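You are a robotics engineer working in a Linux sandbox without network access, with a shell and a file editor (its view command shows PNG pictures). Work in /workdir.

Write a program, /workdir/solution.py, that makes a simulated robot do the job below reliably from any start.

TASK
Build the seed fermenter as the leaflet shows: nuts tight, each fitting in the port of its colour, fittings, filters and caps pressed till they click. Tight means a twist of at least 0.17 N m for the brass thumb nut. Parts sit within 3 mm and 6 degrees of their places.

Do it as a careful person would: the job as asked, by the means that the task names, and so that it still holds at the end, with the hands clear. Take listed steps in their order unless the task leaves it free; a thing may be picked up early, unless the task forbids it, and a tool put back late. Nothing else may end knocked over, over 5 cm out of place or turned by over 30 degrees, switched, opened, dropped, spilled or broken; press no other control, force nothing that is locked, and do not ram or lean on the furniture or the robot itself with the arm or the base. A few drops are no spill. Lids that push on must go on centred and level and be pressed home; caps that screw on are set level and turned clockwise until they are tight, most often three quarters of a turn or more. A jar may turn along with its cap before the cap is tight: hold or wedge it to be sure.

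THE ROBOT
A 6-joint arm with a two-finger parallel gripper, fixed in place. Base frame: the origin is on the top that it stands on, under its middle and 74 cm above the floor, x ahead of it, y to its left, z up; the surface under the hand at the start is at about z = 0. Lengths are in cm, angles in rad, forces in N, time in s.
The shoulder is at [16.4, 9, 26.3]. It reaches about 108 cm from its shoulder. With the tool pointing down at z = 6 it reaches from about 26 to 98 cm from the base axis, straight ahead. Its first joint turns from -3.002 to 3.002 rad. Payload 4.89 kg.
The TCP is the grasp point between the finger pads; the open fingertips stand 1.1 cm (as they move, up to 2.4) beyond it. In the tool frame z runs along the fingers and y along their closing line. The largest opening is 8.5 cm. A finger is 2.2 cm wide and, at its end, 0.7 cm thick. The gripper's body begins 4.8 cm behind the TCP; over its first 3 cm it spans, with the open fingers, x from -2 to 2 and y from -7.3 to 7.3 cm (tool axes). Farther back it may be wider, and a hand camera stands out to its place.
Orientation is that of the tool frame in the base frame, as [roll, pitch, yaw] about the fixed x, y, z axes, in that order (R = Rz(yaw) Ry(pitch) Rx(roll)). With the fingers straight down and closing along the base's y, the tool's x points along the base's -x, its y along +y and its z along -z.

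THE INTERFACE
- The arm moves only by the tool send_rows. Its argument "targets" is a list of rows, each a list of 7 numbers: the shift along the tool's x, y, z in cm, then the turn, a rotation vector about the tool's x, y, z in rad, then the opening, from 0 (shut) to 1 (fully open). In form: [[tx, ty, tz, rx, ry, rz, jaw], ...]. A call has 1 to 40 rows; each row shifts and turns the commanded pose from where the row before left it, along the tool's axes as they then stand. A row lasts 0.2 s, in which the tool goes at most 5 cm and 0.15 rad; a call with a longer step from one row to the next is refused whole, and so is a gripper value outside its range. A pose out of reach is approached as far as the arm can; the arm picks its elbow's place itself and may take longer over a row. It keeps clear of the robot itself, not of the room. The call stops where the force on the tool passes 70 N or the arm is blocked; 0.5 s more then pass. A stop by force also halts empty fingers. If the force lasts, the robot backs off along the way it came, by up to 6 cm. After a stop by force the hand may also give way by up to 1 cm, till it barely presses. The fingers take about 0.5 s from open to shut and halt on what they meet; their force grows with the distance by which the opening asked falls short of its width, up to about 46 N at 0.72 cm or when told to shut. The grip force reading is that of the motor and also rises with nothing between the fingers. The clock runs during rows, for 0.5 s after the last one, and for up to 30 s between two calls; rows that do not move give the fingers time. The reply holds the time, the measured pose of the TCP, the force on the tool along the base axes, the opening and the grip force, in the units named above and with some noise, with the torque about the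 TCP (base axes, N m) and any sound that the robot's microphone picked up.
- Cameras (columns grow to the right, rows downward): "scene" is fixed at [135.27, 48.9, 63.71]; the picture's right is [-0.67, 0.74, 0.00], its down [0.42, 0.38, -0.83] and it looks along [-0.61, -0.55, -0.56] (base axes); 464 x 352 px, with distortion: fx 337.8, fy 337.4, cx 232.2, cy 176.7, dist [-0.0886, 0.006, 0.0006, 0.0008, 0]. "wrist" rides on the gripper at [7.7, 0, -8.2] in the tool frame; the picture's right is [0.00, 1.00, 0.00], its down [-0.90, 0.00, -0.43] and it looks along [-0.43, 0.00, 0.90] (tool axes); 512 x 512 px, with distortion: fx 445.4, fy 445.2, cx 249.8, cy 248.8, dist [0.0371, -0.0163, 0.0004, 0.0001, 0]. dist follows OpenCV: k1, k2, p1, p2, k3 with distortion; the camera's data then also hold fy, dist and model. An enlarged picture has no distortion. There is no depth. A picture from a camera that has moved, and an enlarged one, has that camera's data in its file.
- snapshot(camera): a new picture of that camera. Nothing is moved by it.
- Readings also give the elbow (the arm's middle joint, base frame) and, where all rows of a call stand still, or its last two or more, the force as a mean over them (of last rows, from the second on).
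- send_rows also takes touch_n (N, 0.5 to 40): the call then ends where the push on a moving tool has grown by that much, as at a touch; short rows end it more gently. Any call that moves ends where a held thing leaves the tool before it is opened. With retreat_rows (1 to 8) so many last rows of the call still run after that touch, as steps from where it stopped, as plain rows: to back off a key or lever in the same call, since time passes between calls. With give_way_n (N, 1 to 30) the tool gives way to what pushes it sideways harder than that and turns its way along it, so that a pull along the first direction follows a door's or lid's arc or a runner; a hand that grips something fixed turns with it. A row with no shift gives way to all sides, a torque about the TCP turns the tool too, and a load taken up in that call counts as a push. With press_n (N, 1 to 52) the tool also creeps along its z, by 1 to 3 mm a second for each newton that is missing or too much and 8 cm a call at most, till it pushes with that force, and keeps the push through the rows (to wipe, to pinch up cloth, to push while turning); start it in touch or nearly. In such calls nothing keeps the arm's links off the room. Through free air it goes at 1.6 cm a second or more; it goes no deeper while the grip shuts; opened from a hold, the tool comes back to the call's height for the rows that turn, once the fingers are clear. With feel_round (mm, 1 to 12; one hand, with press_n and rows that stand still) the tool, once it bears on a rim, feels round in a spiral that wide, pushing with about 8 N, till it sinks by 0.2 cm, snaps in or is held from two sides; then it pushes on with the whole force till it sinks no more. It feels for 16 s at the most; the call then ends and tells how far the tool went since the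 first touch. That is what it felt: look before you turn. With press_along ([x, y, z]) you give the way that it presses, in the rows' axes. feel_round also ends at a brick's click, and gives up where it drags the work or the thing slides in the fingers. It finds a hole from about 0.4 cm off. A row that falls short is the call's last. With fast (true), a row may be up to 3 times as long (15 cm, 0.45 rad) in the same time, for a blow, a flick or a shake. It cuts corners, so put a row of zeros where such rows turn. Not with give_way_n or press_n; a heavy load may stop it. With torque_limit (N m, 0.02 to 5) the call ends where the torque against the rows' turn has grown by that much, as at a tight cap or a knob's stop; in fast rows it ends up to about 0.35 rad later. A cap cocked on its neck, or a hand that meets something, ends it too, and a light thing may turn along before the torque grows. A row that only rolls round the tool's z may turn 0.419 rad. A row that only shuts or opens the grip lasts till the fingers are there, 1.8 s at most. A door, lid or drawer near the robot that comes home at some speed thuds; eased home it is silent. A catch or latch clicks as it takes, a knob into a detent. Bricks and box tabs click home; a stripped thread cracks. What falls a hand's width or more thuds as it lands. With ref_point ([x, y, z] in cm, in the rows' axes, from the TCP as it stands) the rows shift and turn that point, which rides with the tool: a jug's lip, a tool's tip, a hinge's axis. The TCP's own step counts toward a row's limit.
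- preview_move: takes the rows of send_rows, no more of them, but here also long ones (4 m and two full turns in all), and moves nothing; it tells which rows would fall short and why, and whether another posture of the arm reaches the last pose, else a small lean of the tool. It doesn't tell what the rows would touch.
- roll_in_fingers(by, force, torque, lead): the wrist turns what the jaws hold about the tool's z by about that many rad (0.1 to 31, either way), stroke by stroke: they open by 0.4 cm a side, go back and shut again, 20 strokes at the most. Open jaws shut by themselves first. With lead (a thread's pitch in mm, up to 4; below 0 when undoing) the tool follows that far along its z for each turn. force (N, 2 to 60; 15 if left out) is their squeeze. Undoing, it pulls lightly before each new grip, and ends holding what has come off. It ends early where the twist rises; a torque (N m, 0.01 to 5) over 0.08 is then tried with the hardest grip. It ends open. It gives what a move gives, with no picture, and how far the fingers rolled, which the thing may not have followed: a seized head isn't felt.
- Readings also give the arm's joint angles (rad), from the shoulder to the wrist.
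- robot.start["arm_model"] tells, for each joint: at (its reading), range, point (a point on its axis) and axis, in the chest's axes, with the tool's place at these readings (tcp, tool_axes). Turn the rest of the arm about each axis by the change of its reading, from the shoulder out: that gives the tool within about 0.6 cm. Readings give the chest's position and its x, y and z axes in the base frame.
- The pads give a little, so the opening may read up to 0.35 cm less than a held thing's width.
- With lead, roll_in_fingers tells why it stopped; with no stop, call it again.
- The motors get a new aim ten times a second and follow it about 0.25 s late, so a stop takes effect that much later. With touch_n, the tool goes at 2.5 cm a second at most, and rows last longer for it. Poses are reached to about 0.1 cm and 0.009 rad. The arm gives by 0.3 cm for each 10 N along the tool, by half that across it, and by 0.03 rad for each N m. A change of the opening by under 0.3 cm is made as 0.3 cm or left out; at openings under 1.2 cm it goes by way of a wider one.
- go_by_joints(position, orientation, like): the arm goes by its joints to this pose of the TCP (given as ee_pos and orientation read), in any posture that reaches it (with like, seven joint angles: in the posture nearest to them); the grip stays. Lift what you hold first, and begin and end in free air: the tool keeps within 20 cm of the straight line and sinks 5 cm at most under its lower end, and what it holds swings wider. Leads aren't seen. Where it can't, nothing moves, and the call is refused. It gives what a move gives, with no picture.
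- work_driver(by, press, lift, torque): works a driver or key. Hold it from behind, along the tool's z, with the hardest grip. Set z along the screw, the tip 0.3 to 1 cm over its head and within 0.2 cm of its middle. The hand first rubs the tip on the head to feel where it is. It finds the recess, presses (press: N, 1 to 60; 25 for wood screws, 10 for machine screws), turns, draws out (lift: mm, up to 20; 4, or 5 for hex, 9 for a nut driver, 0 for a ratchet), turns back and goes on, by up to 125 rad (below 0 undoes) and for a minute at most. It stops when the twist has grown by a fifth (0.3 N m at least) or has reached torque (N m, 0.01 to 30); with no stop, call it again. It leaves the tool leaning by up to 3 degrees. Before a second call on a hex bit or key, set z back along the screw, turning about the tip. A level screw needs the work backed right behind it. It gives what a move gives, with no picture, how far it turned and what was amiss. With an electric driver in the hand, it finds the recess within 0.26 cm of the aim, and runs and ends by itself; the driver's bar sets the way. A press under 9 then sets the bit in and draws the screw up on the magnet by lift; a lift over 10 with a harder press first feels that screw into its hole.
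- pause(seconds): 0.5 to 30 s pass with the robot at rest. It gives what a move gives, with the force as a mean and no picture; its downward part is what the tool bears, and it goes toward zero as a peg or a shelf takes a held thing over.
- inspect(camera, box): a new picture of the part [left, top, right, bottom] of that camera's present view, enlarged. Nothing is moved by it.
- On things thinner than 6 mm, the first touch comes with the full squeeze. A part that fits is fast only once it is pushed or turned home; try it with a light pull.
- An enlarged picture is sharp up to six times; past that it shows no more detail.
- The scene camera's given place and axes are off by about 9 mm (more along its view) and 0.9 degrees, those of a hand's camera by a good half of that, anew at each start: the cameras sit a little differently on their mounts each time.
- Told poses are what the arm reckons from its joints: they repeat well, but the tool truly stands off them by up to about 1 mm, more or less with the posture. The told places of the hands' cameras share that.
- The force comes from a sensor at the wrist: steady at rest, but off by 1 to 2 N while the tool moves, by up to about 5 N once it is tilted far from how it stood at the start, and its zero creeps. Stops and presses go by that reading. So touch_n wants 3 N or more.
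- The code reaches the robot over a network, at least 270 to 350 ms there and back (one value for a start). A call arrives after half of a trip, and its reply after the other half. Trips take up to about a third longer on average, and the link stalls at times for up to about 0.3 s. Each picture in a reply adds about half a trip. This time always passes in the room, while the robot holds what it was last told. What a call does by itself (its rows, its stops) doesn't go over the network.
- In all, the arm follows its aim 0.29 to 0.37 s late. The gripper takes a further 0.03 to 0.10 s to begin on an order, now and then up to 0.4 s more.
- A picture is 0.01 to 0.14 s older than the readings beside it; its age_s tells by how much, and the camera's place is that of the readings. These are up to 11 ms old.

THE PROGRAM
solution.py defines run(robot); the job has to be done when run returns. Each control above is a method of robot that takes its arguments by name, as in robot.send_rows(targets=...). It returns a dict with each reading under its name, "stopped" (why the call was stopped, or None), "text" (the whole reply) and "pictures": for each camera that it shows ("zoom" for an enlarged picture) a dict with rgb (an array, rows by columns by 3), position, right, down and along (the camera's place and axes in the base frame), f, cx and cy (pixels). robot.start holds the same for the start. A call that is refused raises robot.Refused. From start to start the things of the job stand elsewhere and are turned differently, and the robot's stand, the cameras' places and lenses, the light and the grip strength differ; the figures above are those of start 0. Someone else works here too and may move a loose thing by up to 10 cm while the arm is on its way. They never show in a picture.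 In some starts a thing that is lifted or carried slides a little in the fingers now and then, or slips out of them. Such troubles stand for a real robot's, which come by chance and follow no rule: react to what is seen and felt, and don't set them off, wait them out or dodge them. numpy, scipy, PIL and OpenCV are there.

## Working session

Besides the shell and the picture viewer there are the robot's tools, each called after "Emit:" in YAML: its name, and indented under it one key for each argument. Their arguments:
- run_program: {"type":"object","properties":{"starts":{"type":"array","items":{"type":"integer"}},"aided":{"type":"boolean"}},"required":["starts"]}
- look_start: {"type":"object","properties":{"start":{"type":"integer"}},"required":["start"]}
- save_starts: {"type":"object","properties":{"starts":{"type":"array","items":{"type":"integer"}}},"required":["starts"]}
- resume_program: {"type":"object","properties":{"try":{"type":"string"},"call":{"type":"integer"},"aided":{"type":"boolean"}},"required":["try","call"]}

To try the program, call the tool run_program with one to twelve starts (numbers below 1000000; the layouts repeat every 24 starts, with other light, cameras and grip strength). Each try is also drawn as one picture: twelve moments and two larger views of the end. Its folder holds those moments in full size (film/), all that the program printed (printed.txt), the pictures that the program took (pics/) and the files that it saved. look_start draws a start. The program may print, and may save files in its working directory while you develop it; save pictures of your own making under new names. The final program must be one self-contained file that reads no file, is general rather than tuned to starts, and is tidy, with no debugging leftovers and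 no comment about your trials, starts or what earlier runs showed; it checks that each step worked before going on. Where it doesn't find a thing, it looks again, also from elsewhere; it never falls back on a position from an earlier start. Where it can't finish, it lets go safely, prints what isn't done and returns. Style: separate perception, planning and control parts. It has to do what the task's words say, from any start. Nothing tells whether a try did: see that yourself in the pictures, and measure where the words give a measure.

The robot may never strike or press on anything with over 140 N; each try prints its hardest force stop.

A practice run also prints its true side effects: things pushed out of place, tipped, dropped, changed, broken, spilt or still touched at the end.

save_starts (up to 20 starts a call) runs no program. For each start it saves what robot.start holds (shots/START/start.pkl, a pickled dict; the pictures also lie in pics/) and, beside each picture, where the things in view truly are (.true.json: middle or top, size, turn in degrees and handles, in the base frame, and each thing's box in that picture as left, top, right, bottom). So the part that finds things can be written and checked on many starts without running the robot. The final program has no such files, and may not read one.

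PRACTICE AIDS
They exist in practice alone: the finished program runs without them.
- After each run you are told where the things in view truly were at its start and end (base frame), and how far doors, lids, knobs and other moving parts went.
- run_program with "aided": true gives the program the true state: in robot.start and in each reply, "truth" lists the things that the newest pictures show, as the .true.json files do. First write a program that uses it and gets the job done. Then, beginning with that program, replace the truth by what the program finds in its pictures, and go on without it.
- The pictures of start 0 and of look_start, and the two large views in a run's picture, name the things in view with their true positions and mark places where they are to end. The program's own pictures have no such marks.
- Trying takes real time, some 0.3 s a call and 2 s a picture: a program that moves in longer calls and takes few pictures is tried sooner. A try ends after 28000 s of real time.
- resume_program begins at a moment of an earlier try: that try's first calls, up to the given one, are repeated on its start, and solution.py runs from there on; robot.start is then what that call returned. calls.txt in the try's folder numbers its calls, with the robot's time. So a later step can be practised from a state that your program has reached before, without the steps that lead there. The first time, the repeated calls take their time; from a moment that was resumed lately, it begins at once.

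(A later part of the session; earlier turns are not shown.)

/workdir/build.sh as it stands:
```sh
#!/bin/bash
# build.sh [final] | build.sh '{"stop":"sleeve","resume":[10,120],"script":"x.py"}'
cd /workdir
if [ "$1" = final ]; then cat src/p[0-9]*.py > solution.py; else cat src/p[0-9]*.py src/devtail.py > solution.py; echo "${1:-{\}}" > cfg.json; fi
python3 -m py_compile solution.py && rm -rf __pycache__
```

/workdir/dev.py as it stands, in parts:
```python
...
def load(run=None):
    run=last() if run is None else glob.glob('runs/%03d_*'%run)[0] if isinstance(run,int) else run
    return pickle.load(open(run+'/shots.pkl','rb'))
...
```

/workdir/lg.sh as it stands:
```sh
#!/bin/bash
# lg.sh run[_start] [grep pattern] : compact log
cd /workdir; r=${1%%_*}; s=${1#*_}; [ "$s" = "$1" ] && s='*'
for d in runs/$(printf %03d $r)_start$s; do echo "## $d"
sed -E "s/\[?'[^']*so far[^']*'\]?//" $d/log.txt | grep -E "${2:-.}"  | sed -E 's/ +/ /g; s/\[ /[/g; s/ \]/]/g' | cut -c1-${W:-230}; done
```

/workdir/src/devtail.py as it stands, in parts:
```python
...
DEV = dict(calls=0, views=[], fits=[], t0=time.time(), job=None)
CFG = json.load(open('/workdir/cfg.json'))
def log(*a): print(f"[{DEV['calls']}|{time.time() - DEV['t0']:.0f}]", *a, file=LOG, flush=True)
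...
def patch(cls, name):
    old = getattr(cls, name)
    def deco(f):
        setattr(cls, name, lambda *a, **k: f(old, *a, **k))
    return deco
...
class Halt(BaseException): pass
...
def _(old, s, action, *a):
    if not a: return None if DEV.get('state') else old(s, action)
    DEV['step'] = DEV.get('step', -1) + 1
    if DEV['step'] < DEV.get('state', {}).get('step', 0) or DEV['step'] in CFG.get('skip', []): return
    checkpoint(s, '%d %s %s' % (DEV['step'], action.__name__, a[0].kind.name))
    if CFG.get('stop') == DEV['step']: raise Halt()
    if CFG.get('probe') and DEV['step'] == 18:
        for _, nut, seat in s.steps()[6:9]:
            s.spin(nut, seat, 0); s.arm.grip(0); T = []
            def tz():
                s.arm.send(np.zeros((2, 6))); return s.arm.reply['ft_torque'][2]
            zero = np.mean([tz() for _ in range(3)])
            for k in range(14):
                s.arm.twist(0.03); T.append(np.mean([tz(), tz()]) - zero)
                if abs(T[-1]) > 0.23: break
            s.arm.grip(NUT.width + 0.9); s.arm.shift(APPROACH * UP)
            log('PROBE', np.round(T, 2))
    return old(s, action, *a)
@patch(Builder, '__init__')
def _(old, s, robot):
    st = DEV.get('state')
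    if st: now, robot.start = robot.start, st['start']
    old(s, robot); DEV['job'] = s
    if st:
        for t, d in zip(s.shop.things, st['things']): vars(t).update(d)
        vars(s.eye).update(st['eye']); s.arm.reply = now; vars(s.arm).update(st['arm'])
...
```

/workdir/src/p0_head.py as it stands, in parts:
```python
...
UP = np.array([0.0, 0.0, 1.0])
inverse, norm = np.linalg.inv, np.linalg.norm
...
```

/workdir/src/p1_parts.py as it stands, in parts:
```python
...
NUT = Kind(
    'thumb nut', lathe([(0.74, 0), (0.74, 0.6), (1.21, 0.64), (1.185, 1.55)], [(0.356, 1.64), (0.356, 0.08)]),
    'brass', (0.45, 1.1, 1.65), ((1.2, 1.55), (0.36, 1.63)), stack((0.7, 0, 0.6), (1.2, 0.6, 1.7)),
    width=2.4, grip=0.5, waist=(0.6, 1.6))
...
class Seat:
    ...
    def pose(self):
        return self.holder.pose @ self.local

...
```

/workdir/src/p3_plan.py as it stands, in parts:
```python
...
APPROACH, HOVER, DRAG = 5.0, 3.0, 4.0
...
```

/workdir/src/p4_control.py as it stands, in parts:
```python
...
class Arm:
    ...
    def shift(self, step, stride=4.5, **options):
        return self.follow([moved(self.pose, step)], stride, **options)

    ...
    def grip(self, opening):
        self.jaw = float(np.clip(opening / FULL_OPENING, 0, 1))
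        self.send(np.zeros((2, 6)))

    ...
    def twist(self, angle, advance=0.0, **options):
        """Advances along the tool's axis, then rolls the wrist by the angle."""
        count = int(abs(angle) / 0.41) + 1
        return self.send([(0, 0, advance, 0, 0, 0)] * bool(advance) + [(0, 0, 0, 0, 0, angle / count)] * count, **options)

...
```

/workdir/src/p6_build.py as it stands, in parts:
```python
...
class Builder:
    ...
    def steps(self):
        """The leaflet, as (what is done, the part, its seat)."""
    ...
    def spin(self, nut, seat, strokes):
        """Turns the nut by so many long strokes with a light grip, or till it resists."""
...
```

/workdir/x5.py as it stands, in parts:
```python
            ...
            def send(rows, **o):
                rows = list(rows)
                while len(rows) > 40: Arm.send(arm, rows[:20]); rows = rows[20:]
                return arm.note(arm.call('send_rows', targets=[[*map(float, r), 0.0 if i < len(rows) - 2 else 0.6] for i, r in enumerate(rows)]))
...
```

```bash
cd /workdir; cat src/p3_plan.py
```

```text
# ------------------------------------------------------------------------------------------------
# Planning
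# ------------------------------------------------------------------------------------------------

UPPER_ARM, FOREARM, SIDESTEP, WRIST, HAND = 42.5, 39.2, 13.4, 10.0, 24.2
DOWNWARD = np.diag([-1.0, 1.0, -1.0])
PLAY = 0.6
LEAST_ROOM = 0.15
APPROACH, HOVER, DRAG = 5.0, 3.0, 4.0
MID_BENCH, BENCH_EDGE = np.array([70.0, 0.0, 0.0]), 21.0
RELOCATION = 16
YAWS = np.radians(np.arange(0, 360, 5))
TILTS = np.radians([0, 5, -5, 10, -10, 15, -15, 20, 24, 28, 31, 34, 37, 40, 43, 46, 50])


def heading(yaw, tilt=0.0):
    """The axes of a tool that points down, turned by yaw and then tilted toward its camera's side."""
    return turn(yaw * UP) @ turn((0, tilt, 0)) @ DOWNWARD


def holding(kind, yaw, tilt, wall):
    """The tool's pose in a part's frame, holding it with this yaw and tilt, this far beside its axis.

    The less of the part there is to grip, the nearer to its axis the lower corner of a tilted pad is kept.
    """
    axes, sine, cosine = heading(yaw, tilt), abs(np.sin(tilt)), np.cos(tilt)
    corner = min(1.1 * (cosine - sine), max(0.15 * (kind.waist[1] - kind.grip) * cosine / max(sine, 1e-6), 0.3))
    tips = turn(yaw * UP) @ (np.sign(tilt) * (corner - 1.1 * cosine), wall, kind.grip + 1.1 * sine)
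    return frame(tips - fingertip(kind.width) * axes[:, 2], axes)


def pad_corners(pose, width):
    """The two corners of the fingertips, midway between the fingers."""
    return apply(pose, [(x, 0, fingertip(width)) for x in (-1.1, 1.1)])


def is_pinch(pose, width, floor):
    """Whether the fingers, at this pose of the tool, close on a level line and clear of the floor."""
    return abs(pose[2, 1]) < 0.07 and pad_corners(pose, width)[:, 2].min() > floor + 0.12


def pinches(thing, yaw, tilt):
    """Tool poses with this yaw and tilt that pinch a fallen thing, each with the length of its waist between the pads."""
    kind, axes, floor = thing.kind, heading(yaw, tilt), thing.lowest
    waist = apply(thing.pose, np.outer(np.linspace(*kind.waist, 31), UP))
    for aside, deep in product(np.arange(-1.5, 1.6, 0.25), np.arange(-0.25, 1.3, 0.25)):
        pose = frame(waist.mean(0) + axes @ (aside, 0, deep - fingertip(kind.width)), axes)
        x, _, z = apply(inverse(pose), waist).T
        length = np.ptp(kind.waist) * np.mean((abs(x) < 1.05) * ramp(fingertip(kind.width) - z, 0, 0.45))
        is_clear = kind.is_plain or apply(inverse(thing.pose), pad_corners(pose, kind.width))[:, 2].min() > kind.grip
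        if length > 0.22 and is_clear and is_pinch(pose, kind.width, floor):
            yield pose, length


def upturns(thing):
    """Ways to turn a fallen thing upright, or else nearer to that, or just to lay it elsewhere.

    Each is a cost, the tool's pose in the thing's frame, and the thing's new pose with its heart over the origin.
    """
    kind, axis = thing.kind, thing.pose[:3, 2]
    yaws = YAWS[::6] if abs(axis[2]) > 0.997 else np.arctan2(axis[1], axis[0]) + np.array([0, np.pi])
    for yaw, tilt in product(yaws, np.radians(np.arange(-45, 61, 5))):
        options, lean = list(pinches(thing, yaw, tilt)), np.arctan2(axis[:2] @ polar(1, yaw), axis[2])
        leans_left = {lean: RELOCATION, 0: 0}
        if not kind.rest:
            leans_left.update({left: 4 * abs(left) for left in (0.15, -0.15, 0.3, -0.3) if abs(left) < abs(lean)})
        if abs(lean) > 1.9:
            leans_left.update({left: 8 + abs(left) for left in (1.1, -1.1, 1.45, -1.45, 1.75, -1.75)})
        for left, price in leans_left.items():
            swing, hangs = wrap(left - lean), kind.rest and not left
            if not options or not -0.8 < tilt + swing < 1.05 + 0.3 * bool(hangs):
                continue
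            axes = turn((0, swing, 0)) @ turn(-yaw * UP) @ thing.pose[:3, :3]
            axes = axes if left else turn(lean_of(frame(axes=axes))) @ axes
            pose = frame(-axes @ kind.heart * (1, 1, 0), axes)
            pose[2, 3] = 0 if hangs else -Thing(kind, pose).lowest
            ways = []
            for tool, length in options:
                grasp = inverse(thing.pose) @ tool
                drop = max((0.5 if hangs else 0.1) - pad_corners(pose @ grasp, kind.width)[:, 2].min(), 0)
                cost = price + 3 * max(1.6 - length, 0) ** 2 + 4 * drop + 0.5 * (tilt ** 2 + (tilt + swing) ** 2)
                ways += [(cost, grasp, moved(pose, drop * UP))] * int(drop <= (0 if hangs else 0.6))
            yield from sorted(ways, key=lambda way: way[0])[:1]


def beads(a, b, radius, count):
    """Balls (x, y, z, radius) in a row."""
    return np.c_[np.linspace(a, b, count), np.full(count, radius)]


def hand_balls(opening):
    """Balls that fill the finger pads, and balls that fill the rest of the hand, in the tool frame."""
    half, tip = opening / 2, fingertip(opening)
    pads, rest = [], [beads((0, 0, -10.6), (0, 0, -HAND - 3), 4.6, 8), beads((8.2, 0, -9.3), (4, 0, -13), 2.4, 4)]
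    for side in (1, -1):
        rest.append(beads((-4.6, 0.8 * side, -9.6), (-4.6, 0.8 * side, -11.6), 1.6, 2))
        pads += [beads((x, side * (half + 0.38), tip - 0.36), (x, side * (half + 0.38), tip - 3.5), 0.42, 7)
                 for x in (-0.78, -0.26, 0.26, 0.78)]
        knuckle = 5.6 + 0.07 * opening
        for x in (-0.8, 0.8):
            links = [(x, side * (half + 0.7), tip - 3.2), (x, side * (half + 2.5), tip - 5.1), (x, side * knuckle, -6.6)]
            rest += [beads(links[0], links[1], 0.7, 4), beads(links[1], links[2], 0.8, 6),
                     beads(links[2], (x, side * 3, -8.6), 1.2, 3),
                     beads((1.5 * x, side * (half + 0.8), tip - 4.5), (1.5 * x, side * 1.3, -7.8), 0.8, 6)]
    return np.vstack(pads), np.vstack(rest)


def carried(pose, balls):
    return np.c_[apply(pose, balls[:, :3]), balls[:, 3]]


def gap_between(balls, others):
    return (cdist(balls[:, :3], others[:, :3]) - balls[:, 3:] - others[:, 3]).min()


class Linkage:
    """The arm's kinematics, with its elbow up and its wrist as at the start."""

    def __init__(self, start):
        model = start['arm_model']
        self.base = np.add(start['chest position'], model['point'][0])
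        self.limits = np.delete(model['range'], 2, 0) + [0.04, -0.04]
        self.limits[0, 0], self.limits[2, 0] = -1.6, 0.14

    def chain(self, joints):
        """The tool's pose at these joint angles, and balls that fill the forearm, the wrist and the rest of the robot."""
        ahead, left = np.r_[polar(1, joints[0]), 0], np.r_[polar(1, joints[0] + np.pi / 2), 0]
        pitch = joints[1] + joints[2] - joints[3]
        upper, fore, up, out = (np.sin(angle) * ahead + np.cos(angle) * UP
                                for angle in (joints[1], joints[1] + joints[2], pitch, pitch + np.pi / 2))
        elbow = self.base + UPPER_ARM * upper
        wrist = elbow + FOREARM * fore
        corner = wrist + SIDESTEP * left
        z = np.cos(joints[4]) * left - np.sin(joints[4]) * up
        x = -np.cos(joints[5]) * out - np.sin(joints[5]) * np.cross(z, out)
        return (frame(corner + WRIST * out + HAND * z, np.c_[x, np.cross(z, x), z]),
                np.vstack([beads(elbow, wrist, 4.6, 20), beads(elbow, elbow + 14 * left, 7.0, 3)]),
                np.vstack([beads(wrist - 2 * left, corner, 4.8, 7), beads(corner - 2 * out, corner + WRIST * out, 4.8, 6)]),
                np.vstack([beads(self.base * (1, 1, 0), self.base + 2 * UP, 8.0, 8),
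                           beads(self.base, self.base + 16 * left, 7.0, 5), beads(self.base + 14 * left, elbow + 14 * left, 6.0, 12)]))

    def solve(self, pose, strict=True):
        """The joint angles for this pose; None if it is out of reach, unless the nearest ones will do."""
        x, z = pose[:3, 0], pose[:3, 2]
        centre = pose[:3, 3] - HAND * z - self.base
        swing = np.arctan2(centre[1], centre[0]) - np.arcsin(min(SIDESTEP / np.hypot(*centre[:2]), 1))
        ahead, left = np.r_[polar(1, swing), 0], np.r_[polar(1, swing + np.pi / 2), 0]
        out = unit(np.cross(z, left))
        far, high = (centre - WRIST * out) @ ahead, (centre - WRIST * out)[2]
        bend = np.arccos(np.clip((far ** 2 + high ** 2 - UPPER_ARM ** 2 - FOREARM ** 2) / (2 * UPPER_ARM * FOREARM), -1, 1))
        lean = np.arctan2(far, high) - np.arctan2(FOREARM * np.sin(bend), UPPER_ARM + FOREARM * np.cos(bend))
        joints = np.array([swing, lean, bend, lean + bend - np.arctan2(-out[2], out @ ahead), np.arccos(z @ left),
                           np.arctan2(-x @ np.cross(z, out), -x @ out)])
        within = (joints >= self.limits[:, 0]).all() and (joints <= self.limits[:, 1]).all()
        return joints if within or not strict else None


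class Planner:
    """Chooses poses and paths that are in reach and clear of the things and of the furniture."""

    def __init__(self, linkage, things):
        self.linkage, self.things = linkage, things
        self.hands = {}

    def gap_to_things(self, balls, ignore=()):
        return min((thing.gaps(balls).min() for thing in self.things if thing.pose is not None and thing not in ignore),
                   default=np.inf)

    @staticmethod
    def gap_to_furniture(balls):
        """The bench lies under the work; the pegboard and the leaflet's sloping stand are to the right of it."""
        x, y, z, radius = balls.T
        leaflet = np.max([68 - x, 0.87 * (y + 19 + 0.55 * z), z - 30], 0)
        return (np.min([z, y + 43, leaflet], 0) - radius).min()

    def is_on_bench(self, point):
        return 22 < point[0] < 118 and point[1] < BENCH_EDGE and self.gap_to_furniture(np.array([(*point[:2], 1, 0)])) > 0

    def room(self, joints, opening, ignore=(), load=None):
        """The least gap between the arm, with its load (thing, pose in the tool frame), and all else."""
        opening = round(opening, 1)
        if opening not in self.hands:
            self.hands[opening] = hand_balls(opening)
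        pose, forearm, wrist, trunk = self.linkage.chain(joints)
        pads, hand = (carried(pose, balls) for balls in self.hands[opening])
        if load:
            thing, held = load
            hand, ignore = np.vstack([hand, carried(pose @ held, thing.kind.skin)]), (thing, *ignore)
        balls = np.vstack([forearm, wrist, hand])
        return min(self.gap_to_things(np.vstack([balls, pads]), ignore), self.gap_to_furniture(balls),
                   (pads[:, 2] - pads[:, 3]).min() + 0.6,
                   gap_between(np.vstack([wrist, hand]), trunk) - 1.5, gap_between(hand, forearm) - 3.1)

    def room_over(self, pose, heights, opening, ignore=()):
        """The least gap with the tool at these heights over the pose; negative where one is out of reach."""
        solutions = [self.linkage.solve(moved(pose, height * UP)) for height in heights]
        if any(joints is None for joints in solutions) or np.ptp([joints[5] for joints in solutions]) > 1:
            return -1.0
        return min(self.room(joints, opening, ignore) for joints in solutions)

    def rise(self, pose, height):
        """Joint angles on the way straight up to this height, with the tool drawn in toward the base if need be."""
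        inward = unit((self.linkage.base - pose[:3, 3]) * [1, 1, 0])
        own, way = self.linkage.solve(pose, strict=False), []
        climb = max(height - pose[2, 3], 0)
        for up in np.linspace(0, climb, int(np.ceil(climb / 4)) + 1)[1:]:
            for drawn in np.arange(0, 20, 1.0):
                joints = self.linkage.solve(moved(pose, up * UP + drawn * inward), strict=False)
                if joints[2] >= min(self.linkage.limits[2, 0], own[2]):
                    break
            way.append(np.r_[joints[:5], own[5]])
        return way

    def rows(self, first, last):
        """How many rows a move between these joint angles takes."""
        poses = [self.linkage.chain(joints)[0] for joints in np.linspace(first, last, 6)]
        paces = [max(norm((b - a)[:3, 3]) / 4.3, norm(turn_between(a, b)) / 0.14) for a, b in zip(poses, poses[1:])]
        return int(np.ceil(5 * max(paces) - 0.05))

    def route(self, start, goal, opening, load=None):
        """Poses that lead from the start to the goal, over the top of whatever is between them."""
        first, last = self.linkage.solve(start, strict=False), self.linkage.solve(goal)
        if last is None:
            raise Trouble('a pose is out of reach')
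        at_ends = min(self.room(first, opening, load=load), self.room(last, opening, load=load))
        lowest = min(start[2, 3], goal[2, 3])
        if norm((goal - start)[:2, 3]) > 14:
            tops = [thing.highest for thing in self.things if thing.pose is not None and not (load and thing is load[0])]
            hanging = apply(load[1], load[0].kind.bottom * UP)[2] if load else 0
            lowest = max(tops + [STUD_TOP]) + max(hanging, 2.4) + 2.5
        detour = np.r_[self.linkage.solve(frame(MID_BENCH + (-10, 0, 34), DOWNWARD))[:5], (first[5] + last[5]) / 2]
        for via, wanted, height in product(([], [detour]), (1.5, 0.6, 0.1), lowest + np.arange(0, 24, 3)):
            corners = [first, *self.rise(start, height), *via, *self.rise(goal, height)[::-1], last]
            path = [joints for a, b in zip(corners, corners[1:]) for joints in np.linspace(a, b, 2 * self.rows(a, b) + 1)[1:]]
            if all(self.room(joints, opening, load=load) >= min(wanted, at_ends - 0.15) for joints in path):
                return [self.linkage.chain(joints)[0] for joints in path[1:-1:2]] + [goal]
        raise Trouble('there is no clear way')

    def viewpoint(self, point, distance, yaw, slant, opening, load=None):
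        """A clear pose from which the camera looks at the point, with about this yaw and slant from the vertical."""
        for yaw_change in sorted(np.radians(np.arange(-180, 180, 20)), key=abs):
            for slant_change in (0, -0.2, -0.4, 0.2, 0.45):
                axes = heading(yaw + yaw_change, CAMERA_PITCH - slant - slant_change)
                pose = frame(point - axes @ apply(MOUNT, (0, 0, distance)), axes)
                joints = self.linkage.solve(pose)
                is_off_base = norm((pose[:3, 3] - self.linkage.base)[:2]) > 22
                if joints is not None and is_off_base and self.room(joints, opening, load=load) > 2:
                    return pose
        raise Trouble('there is no place to look from')

    def rate(self, pose, heights, opening, ignore):
        """The wrist's roll at this pose, and a cost that grows as room or reach run short there and at these heights."""
        joints = self.linkage.solve(pose)
        room = -1.0 if joints is None else self.room_over(pose, heights, opening, ignore)
        if room < LEAST_ROOM:
            return 0.0, np.inf
        return joints[5], 3 * max(1 - room, 0) + 4 * max(0.4 - joints[2], 0) + 3 * max(abs(joints[5]) - 2.8, 0)

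    def stance(self, point, opening, ignore, roll):
        """The roomiest pose that points the tool straight down at the point; roll is the wrist's present one."""
        poses = [frame(point, heading(yaw)) for yaw in YAWS]
        rolls, costs = np.array([self.rate(pose, (0, 2), opening, ignore) for pose in poses]).T
        if costs.min() == np.inf:
            raise Trouble('there is no room for the hand')
        return poses[np.argmin(costs + 0.3 * abs(rolls - roll))]

    def grasp(self, thing, goal, heights, roll):
        """Chooses how to hold a thing from its top, so that it can go to the goal.

        heights are those over the goal that the tool must pass; roll is the wrist's present one.
        Returns the tool's pose in the thing's frame and the turn that the thing gets at the goal, or None.
        """
        kind, opening = thing.kind, thing.kind.width + 2 * PLAY
        spins = YAWS[None, :] - YAWS[:, None]
        unfit = np.where(abs(wrap(spins, kind.period or YAWS[1])) < 0.01, 0, np.inf)
        lifts = (0, 2.5, max(APPROACH, 1.5 - kind.bottom))
        chosen, lowest, floor = None, np.inf, thing.lowest
        for tilt, wall in product(TILTS, {kind.wall, -kind.wall}):
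            price = 1.5 * bool(tilt) + 6 * abs(tilt)
            if price >= lowest:
                continue
            grasps = [holding(kind, yaw, tilt, wall) for yaw in YAWS]
            rolls, costs = np.array([self.rate(thing.pose @ grasp, lifts, opening, (thing,))
                                     if is_pinch(thing.pose @ grasp, kind.width, floor) else (0, np.inf)
                                     for grasp in grasps]).T
            if price + costs.min() < lowest:
                ends, more = np.array([self.rate(goal @ grasp, heights, opening, (thing,)) for grasp in grasps]).T
                total = price + (costs + 0.1 * abs(rolls - roll))[:, None] + more + 0.1 * abs(ends - rolls[:, None]) + unfit
                best = np.unravel_index(total.argmin(), total.shape)
                if total[best] < lowest:
                    chosen, lowest = (grasps[best[0]], spins[best]), total[best]
        return chosen

    def free_places(self, thing, bench):
        """Places on the bench with the most room round them, the nearer to the thing the better."""
        places = np.array([(x, y, bench) for x in np.arange(44, 95, 5.0) for y in np.arange(-10, 11, 5.0)])
        room = [min(self.gap_to_things(beads(place + UP, place + 8 * UP, 0, 2), (thing,)), 12) for place in places]
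        return places[np.argsort(0.04 * norm(places - thing.middle, axis=1) - room)[:6]]

    def can_lie(self, thing, pose):
        """Whether the thing, in this pose, would be well on the bench and clear of the others."""
        skin = carried(pose, thing.kind.skin)
        return skin[:, 1].max() < BENCH_EDGE - 3 and self.gap_to_things(skin, (thing,)) > 1

    def can_rest(self, thing, bench):
        """Whether the thing, in its pose, would neither float nor sink into the bench, the vessel or the plate."""
        kind = thing.kind
        skin = carried(thing.pose, kind.skin)
        body = np.vstack([skin[kind.skin[:, 2] >= 0], carried(thing.pose, beads(*[kind.heart + (kind.wall, 0, 0)] * 2, 0, 1))])
        sunk = self.gap_to_things(body, [other for other in self.things if other.kind not in (VESSEL, PLATE)])
        return min(sunk, thing.lowest - bench) > -0.42 and min(self.gap_to_things(skin), thing.lowest - bench) < 1

    def resting_place(self, thing, held, pose, bench):
        """Where to put down a thing that is held like this: in the pose, if the hand has room there, or else nearby."""
        places = [pose[:3, 3] * (1, 1, 0)] + list(self.free_places(thing, bench)) * (not Thing(thing.kind, pose).hangs)
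        for place, yaw in product(places, sorted(wrap(YAWS[::3]), key=abs)):
            other = moved(pose, (place - pose[:3, 3]) * (1, 1, 0), yaw * UP)
            if self.room_over(other @ inverse(held), (0.3, HOVER), thing.kind.width + 0.8, (thing,)) > 0:
                return other
        return pose

    def drag(self, thing):
        """Chooses how to draw a thing, with the shut fingers on its top, to where the hand has more room.

        Returns the tool's pose at the touch and its shift from there, or None.
        """
        skin = carried(thing.pose, thing.kind.skin)
        top = skin[skin[:, 2] > thing.highest - 0.2, :3].mean(0)
        top += thing.kind.wall * unit((MID_BENCH - top) * (1, 1, 0)) * (not thing.leans)

        def merit(shift):
            hand = beads(top + shift, top + shift + 8 * UP, 0, 5)
            way = np.vstack([skin + np.r_[share * shift + 0.3 * UP, 0] for share in (0.25, 0.5, 1)])
            room = min(self.gap_to_things(hand, (thing,)), self.gap_to_furniture(hand + (0, 0, 8, 0)), 8)
            return room - 0.2 * norm(top + shift - MID_BENCH) + 10 * min(self.gap_to_things(way, (thing,)), 0)

        for shift in sorted((np.r_[polar(DRAG, angle), 0] for angle in YAWS[::4]), key=merit, reverse=True)[:4]:
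            poses = [frame(top - heading(yaw, tilt) @ (-np.sign(tilt), 0, fingertip(0)), heading(yaw, tilt))
                     for yaw, tilt in product(YAWS[::3], np.radians(np.arange(-24, 70, 8)))]
            costs = [self.rate(pose, (0, 2), 0, (thing,))[1] + self.rate(moved(pose, shift), (0, 2), 0, (thing,))[1]
                     + 2 * (1 + pose[2, 2]) for pose in poses]
            if min(costs) < np.inf:
                return poses[np.argmin(costs)], shift
        return None

    def upturn(self, thing, bench):
        """Chooses how to pick up a fallen thing, and where to stand it, hang it up or lay it across the arm's reach.

        Returns the tool's pose in the thing's frame and the thing's new pose, or None.
        """
        kind, opening = thing.kind, thing.kind.width + 2 * PLAY
        lifts, free = (0, 2.5, max(APPROACH, 1.5 - kind.bottom)), self.free_places(thing, bench)
        ways, chosen, lowest = sorted(upturns(thing), key=lambda way: way[0]), None, np.inf
        for price, grasp, pose in ways:
            if price >= lowest:
                break
            next_grasps = [way[1] for way in ways[:4] if way[0] < RELOCATION <= price]
            price += self.rate(thing.pose @ grasp, lifts[:2], opening, (thing,))[1]
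            hangs = kind.rest and not Thing(kind, pose).leans
            for place, yaw in product([thing.slot[:3, 3]] if hangs else free, YAWS[::3 if hangs else 6]):
                goal = upright(place, yaw) @ pose
                cost = price + 3 * abs(goal[:2, 2] @ unit(place[:2])) * (not next_grasps)
                if cost + 0.3 < lowest and (hangs or self.can_lie(thing, goal)):
                    cost += self.rate(goal @ grasp, lifts, opening, (thing,))[1]
                    if next_grasps and cost < lowest:
                        cost += min(self.rate(goal @ other, lifts[:2], opening + 1, (thing,))[1] for other in next_grasps)
                    if cost < lowest:
                        chosen, lowest = (grasp, goal), cost
        return chosen
```

```bash
cd /workdir; W=210 ./lg.sh 32_54 | awk -F'[][|]' '$2>=105 && $2<=128' | grep -v ' fit ' | head -80; ls runs/032_start54; cat runs/032_start54/printed.txt | head
```

```text
[105|176] send_rows 4 [0.95 0.02 2.76] {'touch_n': 12} -> z 4.80 F [-0.9, 0.8, -0.1] T [-0.1, -0.12, -0.03] o 2.68 g 0.1 
[106|178] send_rows 6 [0.69 -0.01 1.98] {'touch_n': 6} -> z 2.65 F [-0.3, 0.3, -0.7] T [-0.02, -0.05, 0.0] o 2.68 g 0.1 
[109|182] send_rows 6 [-0.82 -0.01 -2.36] {'touch_n': 12} -> z 5.19 F [-0.5, 0.6, -0.7] T [-0.07, -0.09, -0.03] o 1.48 g 62.5 
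[110|182] in hand sleeve q 0.90>0.90 d [-0.01 -0.02 0.02 -0.01 0.57 -0.03]
[111|186] send_rows 22 [-15.09 4.75 -1.12] {} -> z 9.44 F [-1.0, 1.8, -0.2] T [-0.19, -0.06, -0.02] o 0.0 g 50.7 stopped in row 14: the held thing left the tool; the commanded pose is ['heard: thud']
[111|186] !! TROUBLE the sleeve is not where it was
[117|194] attitudes 117 [73.1 -1.8 12.1] [71.9 -1.5 11.9] lean 64 low 10.78 ev 11 3s
[118|198] attitudes 118 [68.3 -8.4 5.] [67.6 -7.5 4.6] lean 60 low 3.49 ev -5 2s
[119|201] attitudes 119 [73.3 -8. 4.7] [73.7 -7.3 4.5] lean 61 low 3.32 ev -2 1s
[121|207] attitudes 121 [71.9 -1.5 12.] [71.1 -1.3 11.6] lean 86 low 10.80 ev 23 2s
[123|214] attitudes 123 [71. -1.1 12.] [70. -1. 11.7] lean 91 low 10.94 ev 6 2s
[123|214] EXAMINE sleeve None q 0.34 []
[126|223] attitudes 126 [66.2 0.3 3.9] [66.3 0. 4.] lean 92 low 3.21 ev 6 2s
[127|226] attitudes 127 [72.8 -8. 3.9] [73.4 -8.5 4.1] lean 83 low 3.23 ev 6 1s
[128|229] attitudes 128 [66.8 -5.4 3.9] [66.2 -5.2 3.9] lean 85 low 3.11 ev 4 2s
calls.txt
ck0059.pkl
ck0081.pkl
film
film.png
fits.pkl
log.txt
pics
printed.txt
solution.py
views.pkl
Stopped, as the sleeve is not found. Not done: sleeve, impeller, spindle cap, seal ring, head plate, thumb nut, blanking bung, acidity probe, oxygen probe, temperature sensor, air sparger, sample pipe, condenser, sample cap, inlet filter, exhaust filter.
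```

```bash
cd /workdir; python3 -c "
import json,glob
f=glob.glob('shots/0/pics/*scene*.true.json')[0]
d=json.load(open(f))
d=d if isinstance(d,list) else d.get('things',d)
for t in d:
    if 'nut' in str(t.get('name')): print(t)
"; grep -l -i crack runs/03*/log.txt; grep -n "NUT\b\|NUT =\|THREAD\|NUT_SEAT\|POST_TOP\|STUD_TOP" src/p1_parts.py
```

```text
{'name': 'brass thumb nut', 'centre': [63.8, 12.2, 0.9], 'size': [2.4, 2.4, 1.7], 'yaw': -179.0, 'tilt': 0, 'foot_top_z': [0.0, 1.7], 'box': [295, 192, 304, 200]}
{'name': 'brass thumb nut', 'centre': [50.7, -6.5, 0.9], 'size': [2.4, 2.4, 1.7], 'yaw': -173.0, 'tilt': 0, 'foot_top_z': [0.0, 1.7], 'box': [271, 154, 278, 160]}
{'name': 'brass thumb nut', 'centre': [41.4, -2.5, 0.9], 'size': [2.4, 2.4, 1.7], 'yaw': -144.0, 'tilt': 0, 'foot_top_z': [0.0, 1.7], 'box': [295, 148, 302, 154]}
139:COLLAR, SPINDLE_TOP, RIM, POST_TOP, STUD_TOP = 3.9, 11.5, 12.1, 12.7, 15.0
140:NUT_SEAT, THREAD_PITCH = 14.0, 0.1
145:STUD_OUTLINE = [(0.3, POST_TOP), (0.3, STUD_TOP - 0.1), (0.2, STUD_TOP)]
150:          + [(x, y, [(0.5, 2.75), (0.5, POST_TOP)] + STUD_OUTLINE) for x, y in STUDS],
154:    + tuple((x, y, 0, r, 0, top) for x, y in STUDS for r, top in ((0.5, POST_TOP), (0.3, STUD_TOP))),
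200:NUT = Kind(
255:             INLET_FILTER, SAMPLE_CAP, NUT, NUT, NUT, EXHAUST_FILTER, SLEEVE, TURBINE)
```

```bash
cd /workdir; W=260 ./lg.sh 32_49 'roll_in|CHECKPOINT 1[2-8]|torque_limit|PROBE' | head -60; tail -3 runs/032_start49/calls.txt | cut -c1-300
```

```text
## runs/032_start49
[257|529] send_rows 16 [0. 0. 0.1] {'torque_limit': 0.08} -> z 17.38 F [-1.5, 0.7, 0.0] T [-0.18, -0.21, 0.03] o 2.31 g 15.8 
[261|568] send_rows 16 [0. 0. 0.1] {'torque_limit': 0.08} -> z 17.24 F [-1.1, 0.1, 1.0] T [-0.14, -0.14, 0.04] o 2.31 g 17.0 
[265|605] send_rows 16 [0. 0. 0.1] {'torque_limit': 0.08} -> z 17.17 F [-6.7, 0.3, 1.6] T [-0.23, -0.07, 0.04] o 2.31 g 18.3 
[269|633] send_rows 16 [0. 0. 0.1] {'torque_limit': 0.08} -> z 17.04 F [-1.0, 0.3, 0.2] T [-0.07, -0.14, 0.03] o 2.36 g 15.8 
[281|684] send_rows 16 [0. 0. 0.1] {'torque_limit': 0.08} -> z 17.42 F [-2.1, -2.0, 1.8] T [-0.01, -0.03, 0.02] o 2.4 g 17.1 
[285|712] send_rows 16 [0. 0. 0.1] {'torque_limit': 0.08} -> z 17.30 F [-1.0, -0.2, -0.7] T [0.01, -0.13, 0.04] o 2.36 g 16.6 
[289|747] send_rows 16 [0. 0. 0.1] {'torque_limit': 0.08} -> z 17.16 F [-0.4, 0.1, -2.1] T [-0.05, -0.1, 0.04] o 2.31 g 4.1 
[293|793] send_rows 16 [0. 0. 0.1] {'torque_limit': 0.08} -> z 17.02 F [0.4, 0.4, 0.5] T [-0.07, -0.01, -0.01] o 2.31 g 44.9 
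[305|836] send_rows 16 [0. 0. 0.1] {'torque_limit': 0.08} -> z 17.45 F [0.0, -0.3, -0.4] T [-0.07, -0.04, 0.04] o 2.4 g 17.0 
[309|881] send_rows 16 [0. 0. 0.1] {'torque_limit': 0.08} -> z 17.33 F [-0.8, -0.1, -0.1] T [-0.05, -0.13, 0.04] o 2.36 g 16.5 
[313|930] send_rows 16 [0. 0. 0.1] {'torque_limit': 0.08} -> z 17.23 F [-0.3, 0.4, -0.1] T [-0.09, -0.04, 0.04] o 2.31 g 17.0 
[317|973] send_rows 16 [0. 0. 0.1] {'torque_limit': 0.08} -> z 17.16 F [-1.4, 0.9, -0.2] T [-0.2, -0.17, 0.04] o 2.36 g 16.9 
[321|984] == CHECKPOINT 12 tighten thumb nut real 984s t 615.8
[329|1023] send_rows 16 [0. 0. 0.1] {'torque_limit': 0.08} -> z 17.07 F [-1.1, 0.1, 0.8] T [0.01, -0.12, 0.05] o 2.4 g 17.7 
[333|1069] send_rows 16 [0. 0. 0.1] {'torque_limit': 0.08} -> z 16.96 F [-1.2, 0.7, 0.3] T [-0.11, -0.13, 0.05] o 2.4 g 17.2 
[337|1106] send_rows 16 [0. 0. 0.1] {'torque_limit': 0.08} -> z 16.83 F [-0.5, 1.1, -0.3] T [-0.08, -0.05, -0.07] o 2.31 g 16.6 stopped in row 14: the torque grew by the amount asked; the commanded 
[339|1143] roll_in_fingers 1 [0 0 0] {'by': 6.0, 'force': 15, 'torque': 0.25, 'lead': 1.0} -> z 16.81 F [0.13, 0.82, 0.59] T [-0.12, 0.02, 0.01] o 3.52 g 0.2 the twist at the wrist rose to the torque asked for ['fingers rolled: 0.628', 'strokes: 2']
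[342|1146] == CHECKPOINT 13 tighten thumb nut real 1146s t 675.0
[350|1167] send_rows 16 [0. 0. 0.1] {'torque_limit': 0.08} -> z 17.09 F [0.3, 0.8, 0.2] T [-0.05, -0.08, -0.04] o 2.31 g 18.2 stopped in row 6: the torque grew by the amount asked; the commanded p 
[352|1222] roll_in_fingers 1 [0 0 0] {'by': 6.0, 'force': 15, 'torque': 0.25, 'lead': 1.0} -> z 16.98 F [-1.1, 1.01, -0.33] T [-0.14, -0.14, 0.04] o 3.52 g 0.2 ['fingers rolled: 6.004', 'strokes: 3']
[353|1355] roll_in_fingers 1 [0 0 0] {'by': 6.0, 'force': 15, 'torque': 0.25, 'lead': 1.0} -> z 16.83 F [-1.04, 0.33, 0.46] T [-0.03, -0.12, 0.02] o 3.52 g 0.0 the twist at the wrist rose to the torque asked for ['fingers rolled: 5.428', 'strokes: 6']
[356|1358] == CHECKPOINT 14 tighten thumb nut real 1358s t 767.5
[364|1397] send_rows 16 [0. 0. 0.1] {'torque_limit': 0.08} -> z 16.99 F [-0.8, 1.5, 0.0] T [-0.18, -0.07, 0.05] o 2.4 g 16.7 
[368|1441] send_rows 16 [0. 0. 0.1] {'torque_limit': 0.08} -> z 16.85 F [-1.1, 1.2, 0.0] T [-0.14, -0.14, 0.05] o 2.36 g 17.2 
[372|1468] send_rows 16 [0. 0. 0.1] {'torque_limit': 0.08} -> z 16.81 F [-1.7, 0.0, -0.1] T [-0.09, -0.14, -0.05] o 2.31 g 16.2 stopped in row 7: the torque grew by the amount asked; the commanded p 
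[374|1534] roll_in_fingers 1 [0 0 0] {'by': 6.0, 'force': 15, 'torque': 0.25, 'lead': 1.0} -> z 16.81 F [-1.04, 0.75, 0.07] T [-0.1, -0.14, 0.03] o 3.52 g 0.0 the twist at the wrist rose to the torque asked for ['fingers rolled: 0.82', 'strokes: 2']
[377|1537] == CHECKPOINT 15 tighten thumb nut real 1537s t 833.3
[385|1557] send_rows 16 [0. 0. 0.1] {'torque_limit': 0.08} -> z 16.75 F [-0.3, 1.2, 0.3] T [-0.13, -0.16, 0.02] o 2.36 g 15.7 stopped in row 4: the torque grew by the amount asked; the commanded p 
[387|1599] roll_in_fingers 1 [0 0 0] {'by': 6.0, 'force': 15, 'torque': 0.25, 'lead': 1.0} -> z 16.70 F [-0.97, 0.44, 0.22] T [-0.03, -0.12, 0.02] o 3.52 g 0.0 the twist at the wrist rose to the torque asked for ['fingers rolled: 0.0', 'strokes: 2']
[390|1602] == CHECKPOINT 16 tighten thumb nut real 1602s t 863.6
[398|1621] send_rows 16 [0. 0. 0.1] {'torque_limit': 0.08} -> z 16.99 F [1.7, 0.8, -0.1] T [-0.08, 0.01, -0.03] o 2.31 g 15.7 stopped in row 4: the torque grew by the amount asked; the commanded p 
[400|1670] roll_in_fingers 1 [0 0 0] {'by': 6.0, 'force': 15, 'torque': 0.25, 'lead': 1.0} -> z 17.00 F [-0.82, 0.38, 0.1] T [-0.05, -0.14, 0.02] o 3.55 g 0.0 the twist at the wrist rose to the torque asked for ['fingers rolled: 0.454', 'strokes: 2']
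[403|1673] == CHECKPOINT 17 tighten thumb nut real 1673s t 894.0
[411|1692] send_rows 16 [0. 0. 0.1] {'torque_limit': 0.08} -> z 17.14 F [1.3, -0.6, 0.3] T [0.01, -0.07, -0.09] o 2.31 g 16.8 stopped in row 4: the torque grew by the amount asked; the commanded p 
[413|1734] roll_in_fingers 1 [0 0 0] {'by': 6.0, 'force': 15, 'torque': 0.25, 'lead': 1.0} -> z 17.13 F [-1.02, -0.25, -0.09] T [0.05, -0.16, 0.02] o 3.52 g 0.0 the twist at the wrist rose to the torque asked for ['fingers rolled: 0.105', 'strokes: 2']
[416|1737] == CHECKPOINT 18 click_in blanking bung real 1737s t 923.7
[470|2051] PROBE [0.06 0.08 0.01 0.11 0.16 0.19 0.15 0.17 0.16 0.17 0.16 0.16 0.14 0.19]
[509|2218] PROBE [0.07 -0.02 0.07 0.07 0.09 0.03 0.07 0.15 0.26]
[542|2374] PROBE [0.14 0.14 -0.04 -0.05 0.09 0.18 0.27]
874 1636.3 s send_rows
875 1638.1 s send_rows
876 1641.0 s send_rows
```

```bash
cd /workdir
python3 - <<'E'
import re
s=open('src/devtail.py').read()
a=s.index("    if CFG.get('probe') and DEV['step'] == 18:"); b=s.index("    return old(s, action, *a)\n@patch(Builder, '__init__')")
s=s[:a]+'''    if CFG.get('probe') and DEV['step'] == 18:
        def tz(n):
            r = []
            for _ in range(n): s.arm.send(np.zeros((2, 6))); r.append(s.arm.reply['ft_torque'][2])
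            return np.mean(r)
        def yaws(nut):
            s.eye.robot.snapshot(camera='wrist'); tr = DEV.get('truth', [])
            n = [t.get('yaw') for t in tr if 'nut' in t['name'] and norm(np.array(t['centre'][:2]) - nut.pose[:2, 3]) < 2 and t['centre'][2] > 10]
            v = [(t.get('yaw'), t['centre'], t.get('tilt')) for t in tr if 'plate' in t['name'] and t['centre'][2] > 10]
            return n[-1:], v[-1:]
        for _, nut, seat in s.steps()[6:9]:
            s.spin(nut, seat, 0); zero = tz(4); y0 = yaws(nut); s.arm.grip(0); T = [tz(3) - zero]; Y = [yaws(nut)[0]]
            for k in range(14):
                s.arm.twist(0.04); T.append(tz(2) - zero); Y.append(yaws(nut)[0])
                if abs(T[-1]) > CFG['probe']: break
            s.arm.grip(NUT.width + 0.9); after = tz(3); y1 = yaws(nut); s.arm.shift(APPROACH * UP)
            log('PROBE zero %.2f %.2f' % (zero, after), y0, y1); log('PROBE T', np.round(T, 2)); log('PROBE Y', [int(y[0]) if y else None for y in Y])
        raise Halt()
'''+s[b:]
open('src/devtail.py','w').write(s)
E
grep -n "self.robot\|def __init__" src/p2_vision.py; ./build.sh '{"probe":0.5}'; cat cfg.json
```

```text
57:    def __init__(self, picture, opening):
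94:    def __init__(self, view, shape, place, veil):
190:    def __init__(self, lens, arm):
{"probe":0.5}
```

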